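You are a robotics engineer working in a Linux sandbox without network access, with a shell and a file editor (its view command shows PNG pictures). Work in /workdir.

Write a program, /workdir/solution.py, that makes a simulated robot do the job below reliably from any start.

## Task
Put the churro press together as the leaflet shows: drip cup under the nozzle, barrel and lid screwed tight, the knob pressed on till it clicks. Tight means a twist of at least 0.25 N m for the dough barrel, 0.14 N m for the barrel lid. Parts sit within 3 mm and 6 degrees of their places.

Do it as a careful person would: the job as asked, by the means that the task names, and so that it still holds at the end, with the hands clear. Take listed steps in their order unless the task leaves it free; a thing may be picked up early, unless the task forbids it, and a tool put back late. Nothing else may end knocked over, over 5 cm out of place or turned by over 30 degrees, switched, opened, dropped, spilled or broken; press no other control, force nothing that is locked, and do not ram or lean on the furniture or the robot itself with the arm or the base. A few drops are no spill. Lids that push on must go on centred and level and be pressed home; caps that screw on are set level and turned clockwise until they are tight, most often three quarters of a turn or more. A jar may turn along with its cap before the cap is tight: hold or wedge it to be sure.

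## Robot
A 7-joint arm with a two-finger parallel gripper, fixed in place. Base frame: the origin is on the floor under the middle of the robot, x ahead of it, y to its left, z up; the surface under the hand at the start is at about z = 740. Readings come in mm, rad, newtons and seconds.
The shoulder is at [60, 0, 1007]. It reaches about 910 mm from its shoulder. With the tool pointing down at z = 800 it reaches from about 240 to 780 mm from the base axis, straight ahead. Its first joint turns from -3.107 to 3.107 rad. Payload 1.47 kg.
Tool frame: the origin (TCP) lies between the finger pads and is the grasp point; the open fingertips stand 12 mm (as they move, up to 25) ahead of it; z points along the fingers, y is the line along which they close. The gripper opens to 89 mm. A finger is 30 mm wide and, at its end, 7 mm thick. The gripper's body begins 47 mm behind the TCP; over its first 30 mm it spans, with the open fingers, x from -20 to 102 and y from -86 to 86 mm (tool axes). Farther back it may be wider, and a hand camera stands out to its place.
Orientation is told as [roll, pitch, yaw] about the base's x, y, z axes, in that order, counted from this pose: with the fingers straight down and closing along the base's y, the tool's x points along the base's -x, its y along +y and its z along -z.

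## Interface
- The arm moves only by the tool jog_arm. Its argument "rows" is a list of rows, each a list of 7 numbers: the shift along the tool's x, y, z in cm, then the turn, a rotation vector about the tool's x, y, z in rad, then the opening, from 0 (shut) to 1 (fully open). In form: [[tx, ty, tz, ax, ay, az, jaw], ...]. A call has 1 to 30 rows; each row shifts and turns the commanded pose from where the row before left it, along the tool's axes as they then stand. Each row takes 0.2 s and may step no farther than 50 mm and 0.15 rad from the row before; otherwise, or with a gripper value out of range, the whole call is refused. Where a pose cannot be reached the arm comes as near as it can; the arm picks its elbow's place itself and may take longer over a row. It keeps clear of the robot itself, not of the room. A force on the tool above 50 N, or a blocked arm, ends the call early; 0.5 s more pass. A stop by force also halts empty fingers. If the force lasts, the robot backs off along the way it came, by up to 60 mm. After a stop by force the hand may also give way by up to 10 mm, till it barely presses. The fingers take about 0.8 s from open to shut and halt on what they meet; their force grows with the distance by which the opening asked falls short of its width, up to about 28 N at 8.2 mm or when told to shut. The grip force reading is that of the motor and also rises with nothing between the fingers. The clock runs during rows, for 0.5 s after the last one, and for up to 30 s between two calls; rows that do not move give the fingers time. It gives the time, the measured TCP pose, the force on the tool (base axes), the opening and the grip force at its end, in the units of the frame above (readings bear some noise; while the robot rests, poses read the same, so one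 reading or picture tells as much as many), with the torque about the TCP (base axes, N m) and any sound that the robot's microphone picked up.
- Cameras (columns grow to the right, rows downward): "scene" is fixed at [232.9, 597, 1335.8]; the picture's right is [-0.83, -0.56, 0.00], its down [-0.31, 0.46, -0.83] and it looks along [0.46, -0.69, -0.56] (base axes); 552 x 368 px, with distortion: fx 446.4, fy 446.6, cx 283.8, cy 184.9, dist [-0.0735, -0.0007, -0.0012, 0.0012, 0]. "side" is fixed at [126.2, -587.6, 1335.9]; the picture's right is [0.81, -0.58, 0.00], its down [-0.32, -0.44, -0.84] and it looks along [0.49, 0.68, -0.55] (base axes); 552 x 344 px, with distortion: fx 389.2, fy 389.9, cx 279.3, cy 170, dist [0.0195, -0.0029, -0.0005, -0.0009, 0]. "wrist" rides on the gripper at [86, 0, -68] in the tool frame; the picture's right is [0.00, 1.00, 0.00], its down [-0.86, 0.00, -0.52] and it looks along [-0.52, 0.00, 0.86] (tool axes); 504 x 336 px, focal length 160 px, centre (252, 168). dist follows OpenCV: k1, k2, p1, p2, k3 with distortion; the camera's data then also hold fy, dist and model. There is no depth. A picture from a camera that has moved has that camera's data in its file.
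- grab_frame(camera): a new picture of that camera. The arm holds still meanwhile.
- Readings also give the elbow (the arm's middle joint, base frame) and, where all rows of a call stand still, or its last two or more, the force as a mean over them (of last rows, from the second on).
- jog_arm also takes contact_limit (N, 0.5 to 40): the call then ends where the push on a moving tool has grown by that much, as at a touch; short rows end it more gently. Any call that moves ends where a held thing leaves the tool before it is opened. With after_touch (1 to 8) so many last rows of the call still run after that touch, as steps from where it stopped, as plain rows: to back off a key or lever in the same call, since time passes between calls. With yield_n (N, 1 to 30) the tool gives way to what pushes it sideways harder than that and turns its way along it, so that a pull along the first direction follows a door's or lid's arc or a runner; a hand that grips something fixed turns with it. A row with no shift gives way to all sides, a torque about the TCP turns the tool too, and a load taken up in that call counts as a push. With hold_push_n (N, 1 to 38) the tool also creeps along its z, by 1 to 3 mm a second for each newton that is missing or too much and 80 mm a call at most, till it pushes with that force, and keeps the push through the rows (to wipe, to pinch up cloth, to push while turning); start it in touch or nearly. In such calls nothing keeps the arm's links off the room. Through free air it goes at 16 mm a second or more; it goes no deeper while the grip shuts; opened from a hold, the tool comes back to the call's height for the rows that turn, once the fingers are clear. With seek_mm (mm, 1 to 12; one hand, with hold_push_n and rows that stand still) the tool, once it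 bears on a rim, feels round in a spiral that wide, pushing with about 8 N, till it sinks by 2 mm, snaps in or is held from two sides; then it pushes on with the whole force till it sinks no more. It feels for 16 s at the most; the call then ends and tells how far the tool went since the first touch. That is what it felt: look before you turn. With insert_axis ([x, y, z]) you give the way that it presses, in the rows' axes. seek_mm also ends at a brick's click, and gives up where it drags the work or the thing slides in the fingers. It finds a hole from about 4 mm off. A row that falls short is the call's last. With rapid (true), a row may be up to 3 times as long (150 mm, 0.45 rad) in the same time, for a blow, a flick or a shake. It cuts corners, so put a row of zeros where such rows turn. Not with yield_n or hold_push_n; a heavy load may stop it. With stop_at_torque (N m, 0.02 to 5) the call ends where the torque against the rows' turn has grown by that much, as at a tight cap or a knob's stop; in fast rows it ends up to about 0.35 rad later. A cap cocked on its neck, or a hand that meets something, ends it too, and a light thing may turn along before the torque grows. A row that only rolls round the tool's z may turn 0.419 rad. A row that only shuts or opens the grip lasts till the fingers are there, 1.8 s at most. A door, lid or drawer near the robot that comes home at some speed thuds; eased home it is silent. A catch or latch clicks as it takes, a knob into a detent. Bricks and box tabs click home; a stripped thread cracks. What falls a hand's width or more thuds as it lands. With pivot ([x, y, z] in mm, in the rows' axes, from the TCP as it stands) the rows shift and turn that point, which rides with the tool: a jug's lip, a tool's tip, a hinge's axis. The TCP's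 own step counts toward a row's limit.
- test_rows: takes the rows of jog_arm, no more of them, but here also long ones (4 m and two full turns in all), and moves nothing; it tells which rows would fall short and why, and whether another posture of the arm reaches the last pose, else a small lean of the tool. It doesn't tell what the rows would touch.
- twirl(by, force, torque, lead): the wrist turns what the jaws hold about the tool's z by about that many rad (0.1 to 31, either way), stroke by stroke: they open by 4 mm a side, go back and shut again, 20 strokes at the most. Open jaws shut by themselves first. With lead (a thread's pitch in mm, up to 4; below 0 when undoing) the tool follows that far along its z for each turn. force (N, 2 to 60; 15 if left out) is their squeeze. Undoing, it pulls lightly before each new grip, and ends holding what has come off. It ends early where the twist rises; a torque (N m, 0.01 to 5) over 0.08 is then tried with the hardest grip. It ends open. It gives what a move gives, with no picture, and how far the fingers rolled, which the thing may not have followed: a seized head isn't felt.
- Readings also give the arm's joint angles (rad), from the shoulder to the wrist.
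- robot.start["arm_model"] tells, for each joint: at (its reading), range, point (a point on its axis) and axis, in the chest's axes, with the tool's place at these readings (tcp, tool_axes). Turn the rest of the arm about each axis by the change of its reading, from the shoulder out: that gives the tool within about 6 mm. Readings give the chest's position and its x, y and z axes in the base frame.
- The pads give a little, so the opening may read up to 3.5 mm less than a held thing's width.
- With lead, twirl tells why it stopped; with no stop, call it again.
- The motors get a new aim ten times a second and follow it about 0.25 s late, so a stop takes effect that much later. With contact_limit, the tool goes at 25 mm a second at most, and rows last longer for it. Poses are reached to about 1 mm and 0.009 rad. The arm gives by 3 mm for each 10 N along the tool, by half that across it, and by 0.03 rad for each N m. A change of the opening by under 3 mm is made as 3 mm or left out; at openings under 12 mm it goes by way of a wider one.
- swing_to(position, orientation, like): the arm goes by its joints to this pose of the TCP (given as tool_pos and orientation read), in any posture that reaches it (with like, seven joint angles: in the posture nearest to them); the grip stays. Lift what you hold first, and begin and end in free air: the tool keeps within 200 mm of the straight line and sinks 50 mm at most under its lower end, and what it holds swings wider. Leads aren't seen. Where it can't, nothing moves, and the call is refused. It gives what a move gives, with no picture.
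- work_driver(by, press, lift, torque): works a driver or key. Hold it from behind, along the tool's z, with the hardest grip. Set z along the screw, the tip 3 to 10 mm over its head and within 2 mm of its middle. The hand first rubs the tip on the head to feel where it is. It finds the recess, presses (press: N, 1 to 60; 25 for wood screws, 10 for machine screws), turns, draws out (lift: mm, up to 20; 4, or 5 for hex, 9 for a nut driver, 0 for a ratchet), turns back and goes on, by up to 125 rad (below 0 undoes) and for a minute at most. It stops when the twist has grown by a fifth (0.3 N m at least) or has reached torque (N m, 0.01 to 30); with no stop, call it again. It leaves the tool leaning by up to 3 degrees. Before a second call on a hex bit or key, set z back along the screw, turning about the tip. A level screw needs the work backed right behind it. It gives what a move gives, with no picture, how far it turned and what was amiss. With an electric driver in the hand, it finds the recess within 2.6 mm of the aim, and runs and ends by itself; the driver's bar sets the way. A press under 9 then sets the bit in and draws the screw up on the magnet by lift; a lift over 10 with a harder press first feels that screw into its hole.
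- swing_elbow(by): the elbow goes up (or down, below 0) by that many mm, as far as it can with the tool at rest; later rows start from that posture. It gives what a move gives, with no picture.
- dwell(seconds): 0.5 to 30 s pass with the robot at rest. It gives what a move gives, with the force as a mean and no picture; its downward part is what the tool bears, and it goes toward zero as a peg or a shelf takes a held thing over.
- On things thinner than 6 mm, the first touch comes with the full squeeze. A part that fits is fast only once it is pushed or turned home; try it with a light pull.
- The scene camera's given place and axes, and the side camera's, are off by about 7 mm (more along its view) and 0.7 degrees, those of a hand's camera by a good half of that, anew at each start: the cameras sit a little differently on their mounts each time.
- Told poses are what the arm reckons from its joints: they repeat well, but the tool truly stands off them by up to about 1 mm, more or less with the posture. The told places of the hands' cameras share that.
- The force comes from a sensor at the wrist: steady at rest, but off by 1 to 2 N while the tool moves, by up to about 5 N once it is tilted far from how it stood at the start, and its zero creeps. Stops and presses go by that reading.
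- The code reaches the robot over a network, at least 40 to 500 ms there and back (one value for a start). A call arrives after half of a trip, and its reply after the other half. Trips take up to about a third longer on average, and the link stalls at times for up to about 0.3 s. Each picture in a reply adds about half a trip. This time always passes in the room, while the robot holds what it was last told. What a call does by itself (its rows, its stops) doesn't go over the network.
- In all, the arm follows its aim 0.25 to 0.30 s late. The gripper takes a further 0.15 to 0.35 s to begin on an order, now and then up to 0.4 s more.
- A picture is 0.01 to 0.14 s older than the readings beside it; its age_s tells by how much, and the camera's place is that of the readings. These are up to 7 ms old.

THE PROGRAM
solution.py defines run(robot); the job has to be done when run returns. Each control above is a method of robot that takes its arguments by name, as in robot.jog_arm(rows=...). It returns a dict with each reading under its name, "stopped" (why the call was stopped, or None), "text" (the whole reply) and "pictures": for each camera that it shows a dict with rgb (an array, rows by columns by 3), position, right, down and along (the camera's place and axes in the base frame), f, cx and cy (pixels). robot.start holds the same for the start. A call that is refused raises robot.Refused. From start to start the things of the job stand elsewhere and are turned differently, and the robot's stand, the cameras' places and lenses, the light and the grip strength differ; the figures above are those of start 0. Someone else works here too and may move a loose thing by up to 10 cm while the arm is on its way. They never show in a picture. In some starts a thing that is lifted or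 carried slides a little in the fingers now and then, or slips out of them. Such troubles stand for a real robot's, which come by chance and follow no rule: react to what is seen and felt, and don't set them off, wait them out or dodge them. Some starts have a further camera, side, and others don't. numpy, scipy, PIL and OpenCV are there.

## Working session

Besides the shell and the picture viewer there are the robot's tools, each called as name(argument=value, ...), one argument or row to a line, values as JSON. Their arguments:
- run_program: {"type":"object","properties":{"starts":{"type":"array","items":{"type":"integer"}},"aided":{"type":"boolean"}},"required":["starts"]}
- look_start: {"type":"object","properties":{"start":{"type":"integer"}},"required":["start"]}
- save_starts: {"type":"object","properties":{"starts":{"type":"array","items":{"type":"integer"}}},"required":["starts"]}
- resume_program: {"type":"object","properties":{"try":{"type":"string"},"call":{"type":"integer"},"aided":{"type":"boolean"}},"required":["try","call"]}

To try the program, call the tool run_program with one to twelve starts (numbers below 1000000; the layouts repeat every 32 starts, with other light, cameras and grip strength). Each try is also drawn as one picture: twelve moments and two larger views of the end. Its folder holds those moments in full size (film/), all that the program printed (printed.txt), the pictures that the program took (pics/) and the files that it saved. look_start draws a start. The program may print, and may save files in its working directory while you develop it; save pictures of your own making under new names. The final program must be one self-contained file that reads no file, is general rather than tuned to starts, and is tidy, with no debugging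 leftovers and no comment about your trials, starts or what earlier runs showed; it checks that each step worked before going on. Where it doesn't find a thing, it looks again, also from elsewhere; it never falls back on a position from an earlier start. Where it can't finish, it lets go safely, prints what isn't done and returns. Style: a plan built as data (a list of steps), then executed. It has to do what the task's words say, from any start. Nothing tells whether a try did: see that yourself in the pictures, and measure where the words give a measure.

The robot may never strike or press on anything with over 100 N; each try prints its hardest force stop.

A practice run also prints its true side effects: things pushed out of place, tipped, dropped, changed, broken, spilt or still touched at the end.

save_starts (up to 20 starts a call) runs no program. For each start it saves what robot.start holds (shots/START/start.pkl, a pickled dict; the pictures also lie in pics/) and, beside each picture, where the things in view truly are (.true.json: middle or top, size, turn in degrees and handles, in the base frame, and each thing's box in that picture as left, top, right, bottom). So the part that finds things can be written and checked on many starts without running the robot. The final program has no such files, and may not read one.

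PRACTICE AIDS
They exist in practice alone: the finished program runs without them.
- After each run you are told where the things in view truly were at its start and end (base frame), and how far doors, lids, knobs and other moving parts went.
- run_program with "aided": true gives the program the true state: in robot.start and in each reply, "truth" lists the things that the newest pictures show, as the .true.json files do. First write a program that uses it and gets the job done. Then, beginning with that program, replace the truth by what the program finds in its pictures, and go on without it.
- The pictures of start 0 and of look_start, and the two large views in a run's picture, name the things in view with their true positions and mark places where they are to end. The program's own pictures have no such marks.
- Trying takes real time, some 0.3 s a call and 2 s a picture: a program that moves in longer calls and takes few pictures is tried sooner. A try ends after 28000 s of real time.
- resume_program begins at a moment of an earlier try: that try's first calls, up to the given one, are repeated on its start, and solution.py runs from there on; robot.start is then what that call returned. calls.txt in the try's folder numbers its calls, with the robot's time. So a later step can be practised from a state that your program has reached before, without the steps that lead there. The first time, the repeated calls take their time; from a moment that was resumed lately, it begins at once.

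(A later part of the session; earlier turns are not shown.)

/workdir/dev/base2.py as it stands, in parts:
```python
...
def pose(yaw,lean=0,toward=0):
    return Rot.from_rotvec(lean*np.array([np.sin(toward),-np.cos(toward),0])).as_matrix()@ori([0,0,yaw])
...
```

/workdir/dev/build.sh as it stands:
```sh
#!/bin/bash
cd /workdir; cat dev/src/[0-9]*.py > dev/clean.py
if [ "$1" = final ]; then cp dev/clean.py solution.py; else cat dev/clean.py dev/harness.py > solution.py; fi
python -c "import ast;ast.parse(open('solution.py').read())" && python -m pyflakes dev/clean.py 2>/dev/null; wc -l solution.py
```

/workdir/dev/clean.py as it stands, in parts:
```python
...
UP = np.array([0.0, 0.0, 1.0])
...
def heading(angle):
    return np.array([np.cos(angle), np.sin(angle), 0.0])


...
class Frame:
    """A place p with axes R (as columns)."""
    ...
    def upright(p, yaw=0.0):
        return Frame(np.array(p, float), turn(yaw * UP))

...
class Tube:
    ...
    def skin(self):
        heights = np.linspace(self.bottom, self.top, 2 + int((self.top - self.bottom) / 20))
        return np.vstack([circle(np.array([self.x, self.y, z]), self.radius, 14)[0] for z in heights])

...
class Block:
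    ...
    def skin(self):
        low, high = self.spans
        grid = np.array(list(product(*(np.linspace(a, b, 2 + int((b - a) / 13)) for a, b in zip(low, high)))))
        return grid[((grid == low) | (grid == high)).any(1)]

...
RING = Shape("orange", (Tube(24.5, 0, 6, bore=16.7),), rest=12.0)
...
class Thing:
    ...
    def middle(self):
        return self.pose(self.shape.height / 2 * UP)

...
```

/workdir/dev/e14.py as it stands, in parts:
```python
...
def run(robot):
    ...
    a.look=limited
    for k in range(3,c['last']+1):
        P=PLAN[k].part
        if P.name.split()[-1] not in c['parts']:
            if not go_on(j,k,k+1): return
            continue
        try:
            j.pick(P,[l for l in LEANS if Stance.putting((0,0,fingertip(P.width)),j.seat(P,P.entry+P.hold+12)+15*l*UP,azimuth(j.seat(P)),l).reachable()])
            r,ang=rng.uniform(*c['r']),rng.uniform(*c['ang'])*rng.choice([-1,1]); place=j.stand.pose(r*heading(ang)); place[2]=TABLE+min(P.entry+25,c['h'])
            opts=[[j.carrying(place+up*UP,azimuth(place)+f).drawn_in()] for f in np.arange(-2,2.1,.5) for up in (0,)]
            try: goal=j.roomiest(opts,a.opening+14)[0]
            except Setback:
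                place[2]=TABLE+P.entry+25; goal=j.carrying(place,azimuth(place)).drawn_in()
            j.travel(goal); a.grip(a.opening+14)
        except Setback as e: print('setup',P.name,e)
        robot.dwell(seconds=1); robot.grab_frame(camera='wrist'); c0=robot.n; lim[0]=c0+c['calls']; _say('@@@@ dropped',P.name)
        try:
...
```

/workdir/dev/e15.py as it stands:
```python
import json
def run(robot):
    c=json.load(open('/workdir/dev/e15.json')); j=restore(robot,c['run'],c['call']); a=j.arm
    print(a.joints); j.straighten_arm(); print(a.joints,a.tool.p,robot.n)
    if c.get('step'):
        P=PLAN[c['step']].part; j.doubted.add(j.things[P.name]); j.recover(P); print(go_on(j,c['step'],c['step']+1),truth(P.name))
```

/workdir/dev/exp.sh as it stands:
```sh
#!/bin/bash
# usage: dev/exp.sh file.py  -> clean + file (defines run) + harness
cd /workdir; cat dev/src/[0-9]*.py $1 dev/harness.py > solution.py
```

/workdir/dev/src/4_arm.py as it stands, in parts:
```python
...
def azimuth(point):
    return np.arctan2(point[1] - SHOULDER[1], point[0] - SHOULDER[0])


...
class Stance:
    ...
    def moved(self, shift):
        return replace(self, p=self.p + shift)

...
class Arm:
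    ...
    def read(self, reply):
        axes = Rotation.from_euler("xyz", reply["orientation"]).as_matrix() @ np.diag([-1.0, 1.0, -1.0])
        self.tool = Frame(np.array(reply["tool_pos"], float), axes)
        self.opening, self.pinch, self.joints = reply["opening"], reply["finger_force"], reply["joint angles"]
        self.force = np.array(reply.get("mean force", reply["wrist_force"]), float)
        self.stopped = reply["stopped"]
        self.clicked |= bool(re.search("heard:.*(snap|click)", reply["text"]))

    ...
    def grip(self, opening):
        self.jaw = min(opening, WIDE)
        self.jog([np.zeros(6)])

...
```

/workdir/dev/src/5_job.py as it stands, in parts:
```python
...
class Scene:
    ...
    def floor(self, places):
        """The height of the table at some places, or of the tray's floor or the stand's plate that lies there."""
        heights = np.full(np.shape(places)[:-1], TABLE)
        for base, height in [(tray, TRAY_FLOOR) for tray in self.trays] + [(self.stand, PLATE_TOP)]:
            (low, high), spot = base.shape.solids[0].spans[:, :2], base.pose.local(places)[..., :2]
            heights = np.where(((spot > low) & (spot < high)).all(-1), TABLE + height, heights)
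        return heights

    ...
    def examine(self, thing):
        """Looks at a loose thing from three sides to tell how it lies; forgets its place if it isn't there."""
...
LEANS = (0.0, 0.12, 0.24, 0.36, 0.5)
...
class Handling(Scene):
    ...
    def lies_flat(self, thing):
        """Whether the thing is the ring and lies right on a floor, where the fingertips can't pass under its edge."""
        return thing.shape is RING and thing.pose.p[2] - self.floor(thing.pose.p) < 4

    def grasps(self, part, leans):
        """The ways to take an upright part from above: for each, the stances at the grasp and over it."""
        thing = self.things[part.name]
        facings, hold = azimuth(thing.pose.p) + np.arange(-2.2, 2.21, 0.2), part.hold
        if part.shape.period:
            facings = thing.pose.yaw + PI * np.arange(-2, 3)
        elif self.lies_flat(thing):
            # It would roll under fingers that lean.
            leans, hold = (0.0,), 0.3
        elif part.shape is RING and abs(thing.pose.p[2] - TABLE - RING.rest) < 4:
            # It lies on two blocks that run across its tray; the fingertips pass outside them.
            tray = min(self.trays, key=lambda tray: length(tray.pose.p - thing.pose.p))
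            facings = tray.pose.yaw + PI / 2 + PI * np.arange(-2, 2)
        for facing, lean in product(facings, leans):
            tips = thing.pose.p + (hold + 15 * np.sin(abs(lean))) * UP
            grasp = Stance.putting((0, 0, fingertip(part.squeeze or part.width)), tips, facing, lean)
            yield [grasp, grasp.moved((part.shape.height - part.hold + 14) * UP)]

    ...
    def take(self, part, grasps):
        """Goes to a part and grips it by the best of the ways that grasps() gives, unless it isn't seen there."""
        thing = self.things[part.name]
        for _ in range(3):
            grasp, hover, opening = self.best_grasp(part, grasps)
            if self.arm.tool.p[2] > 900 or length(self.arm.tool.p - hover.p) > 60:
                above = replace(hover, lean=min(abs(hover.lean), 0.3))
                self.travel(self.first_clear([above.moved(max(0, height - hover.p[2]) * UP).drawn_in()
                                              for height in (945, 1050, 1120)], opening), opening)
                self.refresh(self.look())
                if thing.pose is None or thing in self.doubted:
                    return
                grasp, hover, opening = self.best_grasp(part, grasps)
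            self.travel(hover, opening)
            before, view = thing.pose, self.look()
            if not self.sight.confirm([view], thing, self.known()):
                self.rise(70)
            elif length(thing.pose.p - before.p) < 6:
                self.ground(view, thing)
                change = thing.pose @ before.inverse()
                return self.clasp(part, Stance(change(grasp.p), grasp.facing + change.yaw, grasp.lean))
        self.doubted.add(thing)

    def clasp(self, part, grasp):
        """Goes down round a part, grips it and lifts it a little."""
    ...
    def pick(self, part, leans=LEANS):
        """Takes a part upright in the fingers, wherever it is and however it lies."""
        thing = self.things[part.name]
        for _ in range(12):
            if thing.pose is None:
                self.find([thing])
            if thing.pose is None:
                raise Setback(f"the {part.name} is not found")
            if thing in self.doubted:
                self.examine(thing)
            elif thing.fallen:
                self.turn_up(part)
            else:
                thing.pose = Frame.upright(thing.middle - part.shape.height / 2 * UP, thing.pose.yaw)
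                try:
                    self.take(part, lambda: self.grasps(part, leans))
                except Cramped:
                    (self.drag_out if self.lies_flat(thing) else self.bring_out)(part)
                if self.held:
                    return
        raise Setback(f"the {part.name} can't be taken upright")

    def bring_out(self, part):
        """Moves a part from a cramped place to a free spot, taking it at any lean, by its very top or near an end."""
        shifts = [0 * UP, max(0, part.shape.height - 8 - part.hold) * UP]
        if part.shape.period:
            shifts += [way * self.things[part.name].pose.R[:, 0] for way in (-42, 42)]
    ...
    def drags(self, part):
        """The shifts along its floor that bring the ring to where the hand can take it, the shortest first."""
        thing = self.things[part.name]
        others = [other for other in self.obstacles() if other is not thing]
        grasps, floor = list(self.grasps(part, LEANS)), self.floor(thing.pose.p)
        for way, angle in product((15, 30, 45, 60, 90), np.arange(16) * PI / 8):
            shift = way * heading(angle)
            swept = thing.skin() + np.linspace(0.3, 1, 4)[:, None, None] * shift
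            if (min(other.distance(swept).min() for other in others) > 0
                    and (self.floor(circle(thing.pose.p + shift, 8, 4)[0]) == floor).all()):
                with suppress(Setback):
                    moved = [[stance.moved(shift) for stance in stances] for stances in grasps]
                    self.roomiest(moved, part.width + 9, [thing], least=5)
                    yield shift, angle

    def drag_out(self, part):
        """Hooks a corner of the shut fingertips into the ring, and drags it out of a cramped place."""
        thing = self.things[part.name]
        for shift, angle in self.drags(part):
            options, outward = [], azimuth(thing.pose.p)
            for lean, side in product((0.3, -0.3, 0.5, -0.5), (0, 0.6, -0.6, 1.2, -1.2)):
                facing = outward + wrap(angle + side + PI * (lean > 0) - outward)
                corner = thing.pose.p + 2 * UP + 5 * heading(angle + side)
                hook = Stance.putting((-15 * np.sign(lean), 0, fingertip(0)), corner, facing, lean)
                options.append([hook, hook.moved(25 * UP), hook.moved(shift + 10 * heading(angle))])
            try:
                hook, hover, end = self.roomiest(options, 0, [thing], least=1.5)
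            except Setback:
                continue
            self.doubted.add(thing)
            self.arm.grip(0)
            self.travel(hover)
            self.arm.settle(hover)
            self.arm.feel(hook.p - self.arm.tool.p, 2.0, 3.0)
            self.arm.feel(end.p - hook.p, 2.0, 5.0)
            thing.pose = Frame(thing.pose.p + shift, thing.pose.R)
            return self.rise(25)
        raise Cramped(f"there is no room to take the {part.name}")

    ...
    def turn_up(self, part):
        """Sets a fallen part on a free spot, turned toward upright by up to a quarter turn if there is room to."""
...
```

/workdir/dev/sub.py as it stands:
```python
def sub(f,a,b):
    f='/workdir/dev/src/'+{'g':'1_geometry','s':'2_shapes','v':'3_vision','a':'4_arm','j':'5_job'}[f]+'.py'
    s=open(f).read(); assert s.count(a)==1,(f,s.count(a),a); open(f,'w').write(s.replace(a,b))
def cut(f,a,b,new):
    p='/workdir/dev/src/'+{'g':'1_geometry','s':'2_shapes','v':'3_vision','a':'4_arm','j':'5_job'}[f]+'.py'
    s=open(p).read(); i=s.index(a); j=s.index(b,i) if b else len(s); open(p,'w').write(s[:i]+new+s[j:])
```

```bash
cd /workdir && cat > /tmp/ed.py <<'EOF'
exec(open('/workdir/dev/sub.py').read())
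sub('j','''            if thing in self.doubted:
                self.examine(thing)
            elif thing.fallen:
                self.turn_up(part)
            else:
                thing.pose = Frame.upright(thing.middle - part.shape.height / 2 * UP, thing.pose.yaw)
                try:
                    self.take(part, lambda: self.grasps(part, leans))
                except Cramped:
                    (self.drag_out if self.lies_flat(thing) else self.bring_out)(part)
                if self.held:
                    return
''','''            try:
                if thing in self.doubted:
                    self.examine(thing)
                elif thing.fallen:
                    self.turn_up(part)
                else:
                    thing.pose = Frame.upright(thing.middle - part.shape.height / 2 * UP, thing.pose.yaw)
                    self.take(part, lambda: self.grasps(part, leans))
            except Cramped:
                if self.lies_flat(thing):
                    self.drag_out(part)
                elif thing.fallen:
                    raise
                else:
                    self.bring_out(part)
            if self.held:
                return
''')
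sub('j','''        return thing.shape is RING and thing.pose.p[2] - self.floor(thing.pose.p) < 4
''','''        return thing.shape is RING and thing.skin()[:, 2].min() - self.floor(thing.pose.p) < 4
''')
sub('j','''        grasps, floor = list(self.grasps(part, LEANS)), self.floor(thing.pose.p)
''','''        grasps = list(self.grasps(part, LEANS))
''')
sub('j','''8, 4)[0]) == floor).all()):''','''8, 4)[0]) == thing.pose.p[2]).all()):''')
sub('j','''        thing = self.things[part.name]
        for shift, angle in self.drags(part):
            options, outward = [], azimuth(thing.pose.p)
            for lean, side in product((0.3, -0.3, 0.5, -0.5), (0, 0.6, -0.6, 1.2, -1.2)):
''','''        thing = self.things[part.name]
        thing.pose = Frame.upright(np.r_[thing.middle[:2], self.floor(thing.middle)])
        self.doubted.add(thing)
        for shift, angle in self.drags(part):
            options, outward = [], azimuth(thing.pose.p)
            for lean, side in product((0.45, -0.45), (0, 0.6, -0.6, 1.2, -1.2)):
''')
sub('j','''            self.doubted.add(thing)
            self.arm.grip(0)
''','''            self.arm.grip(0)
''')
sub('j','''                corner = thing.pose.p + 2 * UP + 5 * heading(angle + side)
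''','''                corner = thing.pose.p + 2 * UP + 7 * heading(angle + side)
''')
sub('j','hook.moved(shift + 10 * heading(angle))','hook.moved(shift + 7 * heading(angle))')
EOF
python /tmp/ed.py; dev/build.sh >/dev/null; timeout 500 python dev/plate3.py 1 | tail -4; grep -n -B6 -A3 "force on the tool rose\|50 N\|above" runs/085_start603/log.txt | cut -c1-200 | head -24; grep -n "@@@@\|== pick\|== recover" runs/085_start60[123]/log.txt | head -30
```

```text
plate none [ -5. -63.  14.] [657.  33. 754.] -178 0.4
plate drag [ 33. -47.  14.] [680.  -3. 754.] 83 0.3
plate drag [ 73. -24.  14.] [596. -39. 754.] -156 0.9
{'plate': {'drag': 4, 'grasp': 20, 'none': 1}, 'table': {'drag': 5, 'grasp': 20}}
195-#116 PIC 35
196-     confirm star nozzle ok 0.33/0.53 [ 471.5 -101.3  758.2] y167.0 tilt172.0 d[ 1.4 -0.7  0.1] err[ 0.7 -2.6 -5.7] true[472.0, -99.0, 755.0] y48 tilt164
197-#117 jog_2  t250.0 [475.3, -89.0, 801.7] [0.002, -0.473, -1.812] F[-0.1, -0.1, 0.1] o70.8 g0.0  
198-#118 jog_2  t251.3 [476.2, -89.4, 801.9] [0.002, -0.473, -1.812] F[-0.1, 0.0, 0.0] o70.8 g0.1  
199-#119 jog_9 {'contact_limit': 5.0} t253.9 [477.2, -88.7, 767.5] [0.002, -0.473, -1.812] F[-0.1, -0.1, 0.3] o70.8 g0.1  
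200-#120 jog_2  t255.2 [476.4, -89.8, 767.6] [0.002, -0.473, -1.812] F[0.1, -0.1, 0.2] o70.8 g0.0  
201:#121 jog_1  t257.2 [481.0, -86.4, 778.0] [0.014, -0.473, -1.812] F[-0.4, 0.55, 2.54] o0.0 g21.9 stopped in row 1: the force on the tool passed its limit at 50 N (the readings are from after the st
202-!!!! SETBACK the fingers did not close on the star nozzle
203-== recover star nozzle
204:#122 jog_1  t258.6 [479.0, -87.7, 777.6] [0.014, -0.475, -1.813] F[-0.08, 1.09, 3.89] o13.9 g0.0  ['stops so far: 1, the hardest at 50 N']
205:#123 jog_4  t260.3 [478.6, -87.9, 806.3] [0.0, -0.469, -1.807] F[0.0, 0.0, -0.2] o13.9 g0.1  ['stops so far: 1, the hardest at 50 N']
206-== measure_stand 
207-== present star nozzle
208-== pick star nozzle
209-== examine star nozzle
210:#124 jog_26  t266.4 [472.2, -76.1, 841.0] [0.002, -0.002, 1.599] F[0.1, 0.0, -0.2] o88.7 g0.1  ['stops so far: 1, the hardest at 50 N']
211-#125 PIC 36
212:#126 jog_12  t270.1 [448.6, -95.4, 840.5] [0.0, -0.003, 2.897] F[0.3, 0.0, -0.1] o88.7 g0.2  ['stops so far: 1, the hardest at 50 N']
213-#127 PIC 37
214:#128 jog_12  t273.9 [460.0, -123.7, 840.9] [-0.004, -0.002, -2.084] F[0.1, 0.1, -0.3] o88.7 g0.1  ['stops so far: 1, the hardest at 50 N']
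215-#129 PIC 38
216-     study star nozzle ok 0.60/0.51 [ 473.8 -109.5  757.7] y167.0 tilt172.7 d[ 2.3 -8.2 -0.5] err[-2.3 -0.1 -0.3] true[477.0, -110.0, 749.0] y38 tilt180
217-== turn_up star nozzle
218-== take star nozzle
runs/085_start601/log.txt:29:== pick drip cup
runs/085_start601/log.txt:81:== pick star nozzle
runs/085_start601/log.txt:109:@@@@ dropped star nozzle
runs/085_start601/log.txt:110:== recover star nozzle
runs/085_start601/log.txt:133:== pick star nozzle
runs/085_start601/log.txt:187:== pick sealing ring
runs/085_start601/log.txt:210:@@@@ dropped sealing ring
runs/085_start601/log.txt:211:== recover sealing ring
runs/085_start601/log.txt:232:== pick sealing ring
runs/085_start601/log.txt:259:== recover sealing ring
runs/085_start601/log.txt:264:== pick sealing ring
runs/085_start601/log.txt:281:== recover sealing ring
runs/085_start601/log.txt:286:== pick sealing ring
runs/085_start601/log.txt:303:== recover sealing ring
runs/085_start601/log.txt:308:== pick sealing ring
runs/085_start602/log.txt:29:== pick drip cup
runs/085_start602/log.txt:81:== pick star nozzle
runs/085_start602/log.txt:105:@@@@ dropped star nozzle
runs/085_start602/log.txt:106:== recover star nozzle
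runs/085_start602/log.txt:129:== pick star nozzle
runs/085_start602/log.txt:181:== pick sealing ring
runs/085_start602/log.txt:207:@@@@ dropped sealing ring
runs/085_start602/log.txt:208:== recover sealing ring
runs/085_start602/log.txt:229:== pick sealing ring
runs/085_start602/log.txt:256:== recover sealing ring
runs/085_start602/log.txt:261:== pick sealing ring
runs/085_start602/log.txt:278:== recover sealing ring
runs/085_start602/log.txt:283:== pick sealing ring
runs/085_start602/log.txt:300:== recover sealing ring
runs/085_start602/log.txt:305:== pick sealing ring
```

```bash
cd /workdir && echo '{"run":"085_start601","call":133,"step":4}' > dev/e15.json; dev/exp.sh dev/e15.py
```

```text
(no output)
```

resume_program(
  try="085_start601",
  call=133,
  aided=true,
)

```text
start 601: the program ran to its end; ended at 397 s after 85 calls; force stops 0; side effects: none; picture: runs/090_start601/film.png
truly, at the start (base frame, mm): press stand middle [679.0, -13.0, 787.0], turned 22.0 degrees; drip cup middle [570.0, -225.0, 753.0], turned -90.0 degrees; star nozzle middle [585.0, 255.0, 753.0], turned -90.0 degrees; sealing ring middle [585.0, 168.0, 755.0], turned -90.0 degrees; plunger middle [705.0, 165.0, 827.0], turned -90.0 degrees; cross handle middle [660.0, -270.0, 753.0], turned -90.0 degrees; dough barrel middle [705.0, 250.0, 799.0], turned -90.0 degrees; barrel lid middle [570.0, -312.0, 753.0], turned -90.0 degrees; top knob middle [727.0, -270.0, 756.0], turned -90.0 degrees
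truly, at the end (base frame, mm): press stand middle [679.0, -13.0, 787.0], turned 22.0 degrees; drip cup middle [674.0, 7.0, 763.0], turned 15.0 degrees; star nozzle middle [672.0, 3.0, 809.0], turned -55.0 degrees; sealing ring middle [672.0, 3.0, 821.0], turned -108.0 degrees; plunger middle [705.0, 165.0, 827.0], turned -90.0 degrees; cross handle middle [660.0, -270.0, 753.0], turned -90.0 degrees; dough barrel middle [705.0, 250.0, 799.0], turned -90.0 degrees; barrel lid middle [570.0, -312.0, 753.0], turned -90.0 degrees; top knob middle [727.0, -270.0, 756.0], turned -90.0 degrees; grey parts tray middle [645.0, 210.0, 746.0], turned -90.0 degrees; churro press leaflet middle [905.0, 0.0, 873.0], turned -92.0 degrees; grey spares tray middle [645.0, -270.0, 746.0], turned -90.0 degrees
[0.183, 0.468, -0.305, 1.682, 0.159, 1.021, -0.105]
[0.183, 0.468, -0.305, 1.682, 0.159, 1.021, -0.105] [638.3 -41.4 883.4] 1
True ([672.0, 3.0, 821.0], 0)
calls 85 pics 25 cpu 22
```

```bash
cd /workdir && sed -i "s/place\[2\]=TABLE+min(P.entry+25,c\['h'\])/place[2]=TABLE+rng.uniform(c['h'],P.entry+25)/" dev/e14.py && echo '{"parts":["nozzle","ring","lid","handle","knob"],"last":9,"r":[45,150],"ang":[0,1.9],"h":100,"calls":400}' > dev/e14.json; dev/exp.sh dev/e14.py; cp -r dev/src dev/src_090
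```

```text
(no output)
```

run_program(
  starts=[606,607,608,609,610,611,612,613],
  aided=true,
)

```text
start 606: the program ran to its end; ended at 1021 s after 539 calls; force stops 0; side effects: none; picture: runs/091_start606/film.png
truly, at the start (base frame, mm): press stand middle [636.0, -30.0, 787.0], turned -90.0 degrees; drip cup middle [570.0, -225.0, 753.0], turned -90.0 degrees; star nozzle middle [572.0, 261.0, 753.0], turned -90.0 degrees; sealing ring middle [571.0, 174.0, 755.0], turned -90.0 degrees; plunger middle [691.0, 171.0, 827.0], turned -90.0 degrees; cross handle middle [660.0, -270.0, 753.0], turned -90.0 degrees; dough barrel middle [692.0, 256.0, 799.0], turned -90.0 degrees; barrel lid middle [570.0, -312.0, 753.0], turned -90.0 degrees; top knob middle [727.0, -270.0, 756.0], turned -90.0 degrees; grey parts tray middle [632.0, 216.0, 746.0], turned -90.0 degrees
truly, at the end (base frame, mm): press stand middle [635.0, -30.0, 787.0], turned -90.0 degrees; drip cup middle [652.0, -29.0, 763.0], turned -123.0 degrees; star nozzle middle [653.0, -30.0, 809.0], turned -36.0 degrees; sealing ring middle [653.0, -30.0, 821.0], turned 104.0 degrees; plunger middle [653.0, -30.0, 907.0], turned -108.0 degrees; cross handle middle [653.0, -30.0, 973.0], turned -91.0 degrees; dough barrel middle [653.0, -30.0, 879.0], turned -140.0 degrees; barrel lid middle [653.0, -30.0, 933.0], turned 36.0 degrees; top knob middle [653.0, -30.0, 994.0], turned -25.0 degrees; churro press leaflet middle [908.0, -58.0, 873.0], turned -93.0 degrees; grey spares tray middle [645.0, -270.0, 746.0], turned -90.0 degrees; grey parts tray middle [631.0, 217.0, 746.0], turned -90.0 degrees
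star nozzle fell to [ -33. -134.   10.] tilt 8 @ 64   -> True 69 calls
sealing ring fell to [-10. 116.   4.] tilt 177 @ 150   -> True 51 calls
barrel lid fell to [159.  46.   9.] tilt 0 @ 271   -> True 58 calls
cross handle fell to [79.  4. 23.] tilt 0 @ 346   -> True 63 calls
top knob fell to [59.  6. 26.] tilt 0 @ 425   -> True 114 calls
calls 539 pics 142 cpu 162

start 607: the program ran to its end; ended at 356 s after 169 calls; force stops 0; side effects: churro nozzle is still touched; picture: runs/091_start607/film.png
truly, at the start (base frame, mm): press stand middle [689.0, -97.0, 787.0], turned -111.0 degrees; drip cup middle [570.0, -275.0, 753.0], turned -90.0 degrees; star nozzle middle [583.0, 202.0, 753.0], turned -89.0 degrees; sealing ring middle [584.0, 115.0, 755.0], turned -89.0 degrees; plunger middle [704.0, 113.0, 827.0], turned -89.0 degrees; cross handle middle [660.0, -320.0, 753.0], turned -90.0 degrees; dough barrel middle [703.0, 198.0, 799.0], turned -89.0 degrees; barrel lid middle [570.0, -362.0, 753.0], turned -90.0 degrees; top knob middle [727.0, -320.0, 756.0], turned -90.0 degrees; grey parts tray middle [644.0, 158.0, 746.0], turned -89.0 degrees
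truly, at the end (base frame, mm): press stand middle [689.0, -97.0, 787.0], turned -111.0 degrees; drip cup middle [705.0, -103.0, 763.0], turned -52.0 degrees; star nozzle middle [483.0, -71.0, 749.0], turned 82.0 degrees; sealing ring middle [584.0, 116.0, 755.0], turned -90.0 degrees; plunger middle [704.0, 114.0, 827.0], turned -90.0 degrees; cross handle middle [660.0, -320.0, 753.0], turned -90.0 degrees; dough barrel middle [704.0, 199.0, 799.0], turned -89.0 degrees; barrel lid middle [570.0, -362.0, 753.0], turned -90.0 degrees; top knob middle [727.0, -320.0, 756.0], turned -90.0 degrees; grey spares tray middle [645.0, -320.0, 746.0], turned -90.0 degrees; grey parts tray middle [644.0, 159.0, 746.0], turned -90.0 degrees; churro press leaflet middle [905.0, -37.0, 873.0], turned -88.0 degrees
star nozzle fell to [ 152. -105.   18.] tilt 156 @ 67 While trying to put the star nozzle into the collar: the fingers did not close on the star nozzle
While trying to put the star nozzle into the collar: the arm was stopped: stopped in row 11: the held thing left the tool; the commanded pose is now the measured one
While trying to put the star nozzle into the collar: the fingers did not close on the star nozzle
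While trying to put the star nozzle into the collar: the fingers did not close on the star nozzle
gave up put the star nozzle into the collar
  -> False 102 calls
calls 169 pics 48 cpu 78

start 608: the program ran to its end; ended at 371 s after 191 calls; force stops 0; side effects: churro nozzle is still touched; picture: runs/091_start608/film.png
truly, at the start (base frame, mm): press stand middle [635.0, -30.0, 787.0], turned -90.0 degrees; drip cup middle [570.0, -225.0, 753.0], turned -90.0 degrees; star nozzle middle [585.0, 255.0, 753.0], turned -90.0 degrees; sealing ring middle [585.0, 168.0, 755.0], turned -90.0 degrees; plunger middle [705.0, 165.0, 827.0], turned -90.0 degrees; cross handle middle [660.0, -270.0, 753.0], turned -90.0 degrees; dough barrel middle [705.0, 250.0, 799.0], turned -90.0 degrees; barrel lid middle [570.0, -312.0, 753.0], turned -90.0 degrees; top knob middle [727.0, -270.0, 756.0], turned -90.0 degrees; grey parts tray middle [645.0, 210.0, 746.0], turned -90.0 degrees; grey spares tray middle [645.0, -270.0, 746.0], turned -90.0 degrees
truly, at the end (base frame, mm): 
star nozzle fell to [ 72. 124.  17.] tilt 161 @ 62 While trying to put the star nozzle into the collar: the arm was stopped: stopped in row 3: the held thing left the tool; the commanded pose is now the measured one
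While trying to put the star nozzle into the collar: the arm was stopped: stopped in row 3: the held thing left the tool; the commanded pose is now the measured one
While trying to put the star nozzle into the collar: the arm was stopped: stopped in row 3: the held thing left the tool; the commanded pose is now the measured one
While trying to put the star nozzle into the collar: the arm was stopped: stopped in row 3: the held thing left the tool; the commanded pose is now the measured one
gave up put the star nozzle into the collar
  -> False 129 calls
calls 191 pics 59 cpu 99

start 609: the program ran to its end; ended at 1330 s after 731 calls; force stops 0; side effects: churro knob on the floor; picture: runs/091_start609/film.png
truly, at the start (base frame, mm): press stand middle [636.0, -30.0, 787.0], turned -90.0 degrees; drip cup middle [570.0, -225.0, 753.0], turned -90.0 degrees; star nozzle middle [585.0, 255.0, 753.0], turned -90.0 degrees; sealing ring middle [585.0, 168.0, 755.0], turned -90.0 degrees; plunger middle [705.0, 165.0, 827.0], turned -90.0 degrees; cross handle middle [660.0, -270.0, 753.0], turned -90.0 degrees; dough barrel middle [705.0, 250.0, 799.0], turned -90.0 degrees; barrel lid middle [570.0, -312.0, 753.0], turned -90.0 degrees; top knob middle [727.0, -270.0, 756.0], turned -90.0 degrees; grey parts tray middle [645.0, 210.0, 746.0], turned -90.0 degrees
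truly, at the end (base frame, mm): press stand middle [636.0, -30.0, 787.0], turned -90.0 degrees; drip cup middle [654.0, -30.0, 763.0], turned -35.0 degrees; star nozzle middle [653.0, -30.0, 809.0], turned 175.0 degrees; sealing ring middle [654.0, -29.0, 821.0], turned -104.0 degrees; plunger middle [654.0, -30.0, 907.0], turned -108.0 degrees; cross handle middle [654.0, -29.0, 973.0], turned -91.0 degrees; dough barrel middle [653.0, -30.0, 879.0], turned -140.0 degrees; barrel lid middle [653.0, -30.0, 933.0], turned -105.0 degrees; top knob middle [809.0, 584.0, 12.0], turned -71.0 degrees; grey parts tray middle [645.0, 212.0, 746.0], turned -90.0 degrees; churro press leaflet middle [905.0, 44.0, 873.0], turned -91.0 degrees; grey spares tray middle [645.0, -270.0, 746.0], turned -90.0 degrees
star nozzle fell to [121.  51.   9.] tilt 0 @ 63   -> True 40 calls
sealing ring fell to [   5. -109.    3.] tilt 0 @ 122 While trying to lay the sealing ring on the nozzle: the arm was stopped: stopped in row 5: the held thing left the tool; the commanded pose is now the measured one
  -> True 86 calls
barrel lid fell to [140.  77.   9.] tilt 0 @ 273   -> True 49 calls
cross handle fell to [  67. -107.    9.] tilt 0 @ 339 While trying to put the cross handle on the rod: the fingers met something over the cross handle
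While trying to put the cross handle on the rod: the fingers met something over the cross handle
While trying to put the cross handle on the rod: the fingers met something over the cross handle
  -> True 80 calls
top knob fell to [-149. -616. -728.] tilt 78 @ 436 While trying to press the top knob on till it clicks: the fingers did not close on the top knob
While trying to press the top knob on till it clicks: the top knob can't be taken upright
While trying to press the top knob on till it clicks: the fingers did not close on the top knob
While trying to press the top knob on till it clicks: there is no room to take the top knob
gave up press the top knob on till it clicks
  -> False 295 calls
calls 731 pics 231 cpu 265

start 610: the program ran to its end; ended at 1151 s after 587 calls; force stops 0; side effects: none; picture: runs/091_start610/film.png
truly, at the start (base frame, mm): press stand middle [679.0, -74.0, 787.0], turned -95.0 degrees; drip cup middle [572.0, -281.0, 753.0], turned -91.0 degrees; star nozzle middle [585.0, 205.0, 753.0], turned -90.0 degrees; sealing ring middle [585.0, 118.0, 755.0], turned -90.0 degrees; plunger middle [705.0, 115.0, 827.0], turned -90.0 degrees; cross handle middle [662.0, -328.0, 753.0], turned -91.0 degrees; dough barrel middle [705.0, 200.0, 799.0], turned -90.0 degrees; barrel lid middle [571.0, -368.0, 753.0], turned -91.0 degrees; top knob middle [729.0, -329.0, 756.0], turned -91.0 degrees; grey parts tray middle [645.0, 160.0, 746.0], turned -90.0 degrees
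truly, at the end (base frame, mm): press stand middle [679.0, -74.0, 787.0], turned -95.0 degrees; drip cup middle [695.0, -76.0, 763.0], turned -61.0 degrees; star nozzle middle [696.0, -75.0, 809.0], turned -171.0 degrees; sealing ring middle [697.0, -76.0, 821.0], turned -108.0 degrees; plunger middle [697.0, -76.0, 907.0], turned -107.0 degrees; cross handle middle [697.0, -76.0, 973.0], turned 85.0 degrees; dough barrel middle [696.0, -76.0, 879.0], turned -133.0 degrees; barrel lid middle [696.0, -76.0, 933.0], turned -38.0 degrees; top knob middle [697.0, -76.0, 994.0], turned 118.0 degrees; churro press leaflet middle [916.0, -63.0, 873.0], turned -91.0 degrees; grey parts tray middle [644.0, 161.0, 746.0], turned -91.0 degrees; grey spares tray middle [647.0, -328.0, 746.0], turned -91.0 degrees
star nozzle fell to [ 49. -46.  23.] tilt 0 @ 87   -> True 49 calls
sealing ring fell to [  9. 151.  15.] tilt 33 @ 154   -> True 58 calls
barrel lid fell to [228.  -7.   9.] tilt 180 @ 283   -> True 102 calls
cross handle fell to [  87. -170.   18.] tilt 6 @ 400   -> True 54 calls
top knob fell to [145. 142.  12.] tilt 78 @ 471 While trying to press the top knob on till it clicks: the fingers did not close on the top knob
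  -> True 116 calls
calls 587 pics 163 cpu 182

start 611: the program ran to its end; ended at 969 s after 476 calls; force stops 0; side effects: none; picture: runs/091_start611/film.png
truly, at the start (base frame, mm): press stand middle [668.0, -113.0, 787.0], turned -1.0 degrees; drip cup middle [570.0, -325.0, 753.0], turned -90.0 degrees; star nozzle middle [584.0, 153.0, 753.0], turned -87.0 degrees; sealing ring middle [589.0, 66.0, 755.0], turned -87.0 degrees; plunger middle [709.0, 70.0, 827.0], turned -87.0 degrees; cross handle middle [660.0, -370.0, 753.0], turned -90.0 degrees; dough barrel middle [704.0, 155.0, 799.0], turned -87.0 degrees; barrel lid middle [570.0, -412.0, 753.0], turned -90.0 degrees; top knob middle [727.0, -370.0, 756.0], turned -90.0 degrees; grey spares tray middle [645.0, -370.0, 746.0], turned -90.0 degrees
truly, at the end (base frame, mm): press stand middle [599.0, -118.0, 787.0], turned 3.0 degrees; drip cup middle [598.0, -101.0, 763.0], turned 95.0 degrees; star nozzle middle [599.0, -101.0, 809.0], turned -84.0 degrees; sealing ring middle [599.0, -101.0, 821.0], turned 12.0 degrees; plunger middle [599.0, -101.0, 907.0], turned -104.0 degrees; cross handle middle [672.0, -135.0, 763.0], turned 18.0 degrees; dough barrel middle [598.0, -101.0, 879.0], turned -144.0 degrees; barrel lid middle [598.0, -101.0, 933.0], turned -46.0 degrees; top knob middle [727.0, -370.0, 756.0], turned -90.0 degrees; churro press leaflet middle [909.0, -67.0, 873.0], turned -88.0 degrees; grey spares tray middle [645.0, -370.0, 746.0], turned -90.0 degrees; grey parts tray middle [646.0, 112.0, 746.0], turned -87.0 degrees
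While trying to measure the stand: the stand has moved
star nozzle fell to [ 61. -26.  23.] tilt 0 @ 69   -> True 48 calls
sealing ring fell to [-11. 120.   3.] tilt 180 @ 137   -> True 46 calls
barrel lid fell to [ 47. -62.  23.] tilt 180 @ 252   -> True 166 calls
cross handle fell to [39. 71. 23.] tilt 0 @ 432 While trying to put the cross handle on the rod: there is no room to take the cross handle
While trying to put the cross handle on the rod: there is no room to take the cross handle
While trying to put the cross handle on the rod: there is no room to take the cross handle
While trying to put the cross handle on the rod: there is no room to take the cross handle
gave up put the cross handle on the rod
  -> False 38 calls
calls 470 pics 123 cpu 149

start 612: the program ran to its end; ended at 620 s after 253 calls; force stops 1, the hardest at 50 N; side effects: none; picture: runs/091_start612/film.png
truly, at the start (base frame, mm): press stand middle [638.0, -31.0, 787.0], turned -90.0 degrees; drip cup middle [564.0, -227.0, 753.0], turned -89.0 degrees; star nozzle middle [572.0, 247.0, 753.0], turned -87.0 degrees; sealing ring middle [578.0, 160.0, 755.0], turned -87.0 degrees; plunger middle [698.0, 164.0, 827.0], turned -87.0 degrees; cross handle middle [655.0, -270.0, 753.0], turned -89.0 degrees; dough barrel middle [693.0, 249.0, 799.0], turned -87.0 degrees; barrel lid middle [566.0, -314.0, 753.0], turned -89.0 degrees; top knob middle [722.0, -269.0, 756.0], turned -89.0 degrees; grey parts tray middle [635.0, 206.0, 746.0], turned -87.0 degrees
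truly, at the end (base frame, mm): press stand middle [638.0, -31.0, 787.0], turned -90.0 degrees; drip cup middle [655.0, -31.0, 763.0], turned -123.0 degrees; star nozzle middle [519.0, -66.0, 749.0], turned 60.0 degrees; sealing ring middle [578.0, 160.0, 755.0], turned -87.0 degrees; plunger middle [698.0, 164.0, 827.0], turned -87.0 degrees; cross handle middle [655.0, -270.0, 753.0], turned -89.0 degrees; dough barrel middle [693.0, 249.0, 799.0], turned -87.0 degrees; barrel lid middle [566.0, -314.0, 753.0], turned -89.0 degrees; top knob middle [722.0, -269.0, 756.0], turned -89.0 degrees; grey spares tray middle [640.0, -271.0, 746.0], turned -89.0 degrees; grey parts tray middle [635.0, 206.0, 746.0], turned -87.0 degrees; churro press leaflet middle [924.0, -4.0, 873.0], turned -90.0 degrees
star nozzle fell to [148.  45.   9.] tilt 180 @ 66 While trying to put the star nozzle into the collar: the fingers did not close on the star nozzle
While trying to put the star nozzle into the collar: the arm was stopped: stopped in row 3: the held thing left the tool; the commanded pose is now the measured one
While trying to put the star nozzle into the collar: the star nozzle is not found
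While trying to put the star nozzle into the collar: the arm was stopped: stopped in row 3: the held thing left the tool; the commanded pose is now the measured one
gave up put the star nozzle into the collar
  -> False 187 calls
calls 253 pics 87 cpu 174

start 613: the program ran to its end; ended at 948 s after 459 calls; force stops 0; side effects: none; picture: runs/091_start613/film.png
truly, at the start (base frame, mm): press stand middle [636.0, 70.0, 787.0], turned -90.0 degrees; drip cup middle [570.0, -125.0, 753.0], turned -90.0 degrees; star nozzle middle [565.0, 348.0, 753.0], turned -84.0 degrees; sealing ring middle [574.0, 262.0, 755.0], turned -84.0 degrees; plunger middle [694.0, 271.0, 827.0], turned -84.0 degrees; cross handle middle [660.0, -170.0, 753.0], turned -90.0 degrees; dough barrel middle [685.0, 356.0, 799.0], turned -84.0 degrees; barrel lid middle [570.0, -212.0, 753.0], turned -90.0 degrees; top knob middle [727.0, -170.0, 756.0], turned -90.0 degrees; grey parts tray middle [629.0, 310.0, 746.0], turned -84.0 degrees
truly, at the end (base frame, mm): press stand middle [636.0, 70.0, 787.0], turned -90.0 degrees; drip cup middle [653.0, 69.0, 763.0], turned -107.0 degrees; star nozzle middle [653.0, 69.0, 809.0], turned -18.0 degrees; sealing ring middle [653.0, 70.0, 821.0], turned -163.0 degrees; plunger middle [653.0, 70.0, 907.0], turned -101.0 degrees; cross handle middle [635.0, -51.0, 751.0], turned -5.0 degrees; dough barrel middle [653.0, 70.0, 879.0], turned -153.0 degrees; barrel lid middle [653.0, 70.0, 933.0], turned -30.0 degrees; top knob middle [727.0, -170.0, 756.0], turned -90.0 degrees; grey spares tray middle [645.0, -170.0, 746.0], turned -90.0 degrees; churro press leaflet middle [898.0, 92.0, 873.0], turned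 -91.0 degrees; grey parts tray middle [629.0, 310.0, 746.0], turned -84.0 degrees
star nozzle fell to [73. 59. 23.] tilt 180 @ 65   -> True 106 calls
sealing ring fell to [ 52. -27.  21.] tilt 9 @ 185   -> True 68 calls
barrel lid fell to [190. -60.   9.] tilt 0 @ 321   -> True 58 calls
cross handle fell to [ 16. 120.  11.] tilt 90 @ 392 While trying to put the cross handle on the rod: there is no room to take the cross handle
While trying to put the cross handle on the rod: there is no room to take the cross handle
While trying to put the cross handle on the rod: there is no room to take the cross handle
While trying to put the cross handle on the rod: there is no room to take the cross handle
gave up put the cross handle on the rod
  -> False 67 calls
calls 459 pics 134 cpu 169
```

```bash
cd /workdir; for r in 091_start608 091_start607 091_start612 091_start613 085_start600 085_start603; do echo "--- $r"; awk '/@@@@ dropped star/{f=1} /== pick sealing/{f=0} f' runs/$r/log.txt | grep -E "study|jog_1  .* g(1|2)[0-9]\.|SETBACK (the arm|the fing)" | sed -E "s/\['stops.*//; s/stopped in row/row/; s/; the commanded.*//" | cut -c1-150 | awk '/study/{print "   ",$(NF-4),$(NF-3),$(NF-2),$NF; next} {print}' | head -22; done
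```

```text
--- 091_start608
    true[581.0, -154.0, 757.0] til
#92 jog_1  t166.3 [581.8, -149.3, 769.0] [-0.004, 0.394, 1.55] F[-0.09, 0.56, 1.57] o48.9 g27.8  
    true[470.0, -100.0, 755.0] til
#118 jog_1  t226.0 [477.2, -89.8, 768.1] [-0.004, -0.478, -1.804] F[-0.27, 1.47, 5.63] o46.3 g28.0  
!!!! SETBACK the arm was stopped: row 3: the held thing left the tool
    true[471.0, -105.0, 749.0] til
#142 jog_1  t271.8 [475.2, -96.1, 767.8] [0.002, -0.474, -1.819] F[-1.43, 1.59, 6.83] o46.8 g25.4  
!!!! SETBACK the arm was stopped: row 3: the held thing left the tool
    true[472.0, -107.0, 749.0] til
#166 jog_1  t320.0 [474.8, -100.5, 768.3] [0.002, -0.478, -1.835] F[-1.43, 1.78, 5.01] o46.3 g27.2  
!!!! SETBACK the arm was stopped: row 3: the held thing left the tool
    true[470.0, -114.0, 749.0] til
#190 jog_1  t370.1 [474.8, -104.3, 767.8] [0.003, -0.479, -1.843] F[-1.14, 1.3, 5.17] o46.8 g27.5  
!!!! SETBACK the arm was stopped: row 3: the held thing left the tool
--- 091_start607
    true[600.0, 48.0, 758.0] tilt156
#91 jog_1  t179.9 [602.6, 49.7, 786.8] [0.009, -0.078, -1.545] F[-0.37, -1.36, 6.43] o20.4 g27.9 row 1: the held thing left the tool
!!!! SETBACK the fingers did not close on the star nozzle
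    true[603.0, 38.0, 756.0] tilt162
#106 jog_1  t213.9 [602.1, 29.3, 767.5] [-0.002, 0.56, -1.649] F[0.04, -0.1, 1.75] o48.9 g27.2  
!!!! SETBACK the arm was stopped: row 11: the held thing left the tool
    true[468.0, -77.0, 749.0] tilt180
#136 jog_1  t280.0 [462.6, -93.0, 775.2] [-0.007, -0.485, 1.044] F[-1.41, -0.47, 8.5] o20.0 g27.5  
!!!! SETBACK the fingers did not close on the star nozzle
    true[474.0, -74.0, 749.0] tilt
    true[474.0, -74.0, 749.0] tilt180
#169 jog_1  t356.3 [472.5, -90.1, 775.3] [-0.003, -0.485, 1.064] F[-0.81, -0.73, 5.19] o20.0 g28.0 row 1: the held thing left the tool
!!!! SETBACK the fingers did not close on the star nozzle
--- 091_start612
    true[508.0, -76.0, 749.0] tilt180
!!!! SETBACK the fingers did not close on the star nozzle
    true[514.0, -71.0, 749.0] tilt1
    true[514.0, -71.0, 749.0] tilt18
    true[514.0, -71.0, 749.0] tilt1
    22.4] true[514.0, -71.0, y6
    true[514.0, -71.0, 749.0] tilt180
    true[514.0, -71.0, 749.0] tilt180
#204 jog_1  t500.4 [506.9, -77.0, 768.6] [-0.007, -0.479, 0.677] F[-0.67, -0.51, 4.15] o46.8 g27.3  
!!!! SETBACK the arm was stopped: row 3: the held thing left the tool
    true[517.0, -69.0, 749.0] tilt180
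#252 jog_1  t618.5 [509.7, -74.8, 769.5] [-0.007, -0.484, 0.684] F[-0.76, -0.71, 3.78] o46.4 g27.1  
!!!! SETBACK the arm was stopped: row 3: the held thing left the tool
--- 091_start613
    true[580.0, 10.0, 763.0] tilt180
#98 jog_1  t187.0 [574.9, 2.9, 779.1] [0.0, -0.482, 0.838] F[0.52, -0.2, 0.18] o48.8 g27.5  
    true[450.0, 145.0, 749.0] ti
    true[450.0, 145.0, 749.0] tilt0
    true[443.0, 205.0, 749.0] tilt0
#157 jog_1  t307.8 [442.2, 204.9, 771.4] [-0.002, -0.005, -2.648] F[-0.06, 0.24, 0.17] o48.8 g27.8  
--- 085_start600
    true[583.0, 11.0, 763.0] tilt180
#93 jog_1  t176.4 [578.9, 20.3, 780.1] [0.002, -0.475, -1.152] F[-0.69, -0.13, 1.05] o48.5 g27.8  
    true[474.0, -98.0, 764.0] tilt90
#118 jog_1  t235.0 [475.7, -116.3, 773.3] [0.012, 0.965, -1.451] F[0.4, -0.08, -0.14] o48.0 g27.7  
#123 jog_1  t245.8 [431.5, -108.6, 831.2] [-0.007, -0.604, 1.681] F[0.21, 0.02, -1.72] o48.0 g27.6  
    true[429.0, -99.0, 749.0] tilt0
#139 jog_1  t279.9 [429.5, -99.0, 771.4] [-0.005, 0.002, 2.885] F[-0.11, -0.08, 0.16] o48.0 g27.7  
--- 085_start603
    true[599.0, -130.0, 756.0] tilt
#95 jog_1  t199.9 [598.5, -126.5, 765.4] [-0.002, -0.155, -1.663] F[0.15, -0.12, 0.01] o48.4 g27.8  
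    true[472.0, -99.0, 755.0] tilt16
#121 jog_1  t257.2 [481.0, -86.4, 778.0] [0.014, -0.473, -1.812] F[-0.4, 0.55, 2.54] o0.0 g21.9 row 1: the force on the tool passed its limit at 50 N 
!!!! SETBACK the fingers did not close on the star nozzle
    true[477.0, -110.0, 749.0] tilt1
#134 jog_1  t296.0 [480.0, -101.4, 766.5] [-0.002, -0.478, -1.831] F[-0.21, 0.55, 1.48] o48.1 g27.9  
    true[471.0, -97.0, 764.0] tilt90
#160 jog_1  t357.0 [471.8, -117.8, 773.0] [-0.002, 0.958, -1.443] F[0.26, 0.57, -0.23] o48.1 g28.0  
    true[429.0, -99.0, 749.0] tilt0
#180 jog_1  t406.8 [428.3, -99.0, 771.2] [0.002, 0.0, 2.881] F[0.29, 0.11, -0.11] o48.1 g27.4  
```

```bash
cd /workdir && cp dev/final_078.py solution.py && md5sum solution.py; for x in "091_start608 142" "091_start607 136" "091_start612 204" "085_start603 134" "091_start613 98"; do set -- $x; echo "--- $1"; grep -v "^#.*PIC" runs/$1/log.txt | grep -B9 "^#$2 " | grep -E "study|confirm|jog" | sed -E "s/\['stops.*//; s/stopped in row/row/; s/\{'contact_limit': //" | cut -c1-175 | tail -6; done
```

```text
16cf470f333d0de32b7ba5c24b959ebb  solution.py
--- 091_start608
     study star nozzle ok 0.62/0.74 [ 469.  -104.7  756.7] y-179.9 tilt175.3 d[-2.5 -0.7 26.2] err[-1.3  0.  -1.3] true[471.0, -105.0, 749.0] y-82 tilt180
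#138 jog_6  t265.5 [473.3, -93.6, 800.8] [0.005, -0.477, -1.822] F[-0.1, 0.7, -0.1] o70.7 g0.0  
     confirm star nozzle ok 0.50/0.43 [ 469.9 -108.4  755.4] y-179.7 tilt175.3 d[ 0.9 -3.7 -1.3] err[-0.4 -3.7 -2.6] true[471.0, -105.0, 749.0] y-82 tilt180
#140 jog_2  t266.6 [473.9, -97.2, 800.8] [0.005, -0.475, -1.822] F[-0.3, 0.7, -0.2] o70.7 g0.0  
#141 jog_10 5.0} t269.1 [474.1, -97.2, 764.4] [0.0, -0.48, -1.82] F[-0.4, 0.5, -0.2] o70.7 g0.0  
#142 jog_1  t271.8 [475.2, -96.1, 767.8] [0.002, -0.474, -1.819] F[-1.43, 1.59, 6.83] o46.8 g25.4  
--- 091_start607
#131 jog_29  t272.7 [461.3, -88.1, 799.5] [-0.004, -0.48, 1.044] F[0.5, 0.3, -0.1] o70.8 g0.0  
     confirm star nozzle ok 0.41/0.56 [467.7 -76.5 757.2] y179.7 tilt175.0 d[1.7 0.8 0.5] err[ 0.5  0.2 -0.7] true[468.0, -77.0, 749.0] y75 tilt180
#133 jog_2  t274.2 [461.9, -90.0, 799.5] [-0.003, -0.48, 1.045] F[0.3, 0.3, 0.0] o70.8 g0.2  
#134 jog_8 5.0} t276.5 [461.7, -89.5, 768.5] [-0.003, -0.48, 1.045] F[0.3, 0.2, 0.1] o70.8 g0.0  
#135 jog_2  t277.7 [460.9, -90.2, 768.7] [-0.003, -0.48, 1.045] F[0.4, 0.3, -0.1] o70.8 g0.1  
#136 jog_1  t280.0 [462.6, -93.0, 775.2] [-0.007, -0.485, 1.044] F[-1.41, -0.47, 8.5] o20.0 g27.5  
--- 091_start612
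     confirm star nozzle ok 0.40/0.50 [514.4 -68.  757. ] y-33.2 tilt173.7 d[2.4 2.3 0.1] err[ 1.3  2.8 -0.9] true[514.0, -71.0, 749.0] y62 tilt180
#200 jog_2  t492.6 [507.1, -76.6, 799.0] [0.0, -0.475, 0.674] F[0.2, -0.3, 1.1] o70.8 g0.1  
#201 jog_2  t493.9 [507.0, -76.7, 799.1] [0.0, -0.475, 0.674] F[0.2, -0.3, 1.2] o70.8 g0.0  
#202 jog_2  t495.3 [506.2, -76.1, 799.2] [0.0, -0.475, 0.674] F[-0.3, -0.2, 1.0] o70.8 g0.1  
#203 jog_9 5.0} t498.1 [506.9, -75.6, 765.5] [0.0, -0.475, 0.674] F[-0.1, -0.5, 0.5] o70.8 g0.0  
#204 jog_1  t500.4 [506.9, -77.0, 768.6] [-0.007, -0.479, 0.677] F[-0.67, -0.51, 4.15] o46.8 g27.3  
--- 085_start603
     study star nozzle ok 0.60/0.51 [ 473.8 -109.5  757.7] y167.0 tilt172.7 d[ 2.3 -8.2 -0.5] err[-2.3 -0.1 -0.3] true[477.0, -110.0, 749.0] y38 tilt180
#130 jog_6  t289.0 [479.2, -97.6, 801.8] [0.012, -0.476, -1.829] F[0.2, 0.0, 0.0] o70.8 g0.0  
     confirm star nozzle ok 0.32/0.48 [ 475.1 -112.   756.6] y166.7 tilt172.7 d[ 1.3 -2.6 -1.1] err[-1.  -2.7 -1.3] true[477.0, -110.0, 749.0] y38 tilt180
#132 jog_2  t290.8 [479.7, -100.7, 801.4] [0.0, -0.48, -1.833] F[0.1, -0.1, 0.1] o70.8 g0.0  
#133 jog_9 5.0} t293.4 [479.3, -100.6, 765.6] [-0.002, -0.48, -1.833] F[0.1, 0.1, 0.2] o70.8 g0.1  
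#134 jog_1  t296.0 [480.0, -101.4, 766.5] [-0.002, -0.478, -1.831] F[-0.21, 0.55, 1.48] o48.1 g27.9  
--- 091_start613
     confirm star nozzle ok 0.37/0.29 [582.4  10.8 770.2] y-179.5 tilt174.1 d[ 3.5  3.6 -0.9] err[ 3.   1.5 -1.8] true[580.0, 10.0, 763.0] y-17 tilt180
#94 jog_2  t180.4 [575.2, 3.5, 814.3] [0.0, -0.482, 0.838] F[0.5, -0.2, 0.3] o70.8 g0.0  
#95 jog_2  t181.4 [576.1, 2.9, 814.1] [0.0, -0.482, 0.838] F[0.7, -0.5, 0.2] o70.8 g0.2  
#96 jog_2  t182.5 [575.3, 2.1, 814.2] [0.0, -0.482, 0.838] F[0.6, -0.3, 0.1] o70.8 g0.0  
#97 jog_9 5.0} t185.0 [574.9, 3.0, 778.8] [0.0, -0.482, 0.838] F[0.6, -0.1, 0.1] o70.8 g0.1  
#98 jog_1  t187.0 [574.9, 2.9, 779.1] [0.0, -0.482, 0.838] F[0.52, -0.2, 0.18] o48.8 g27.5  
```

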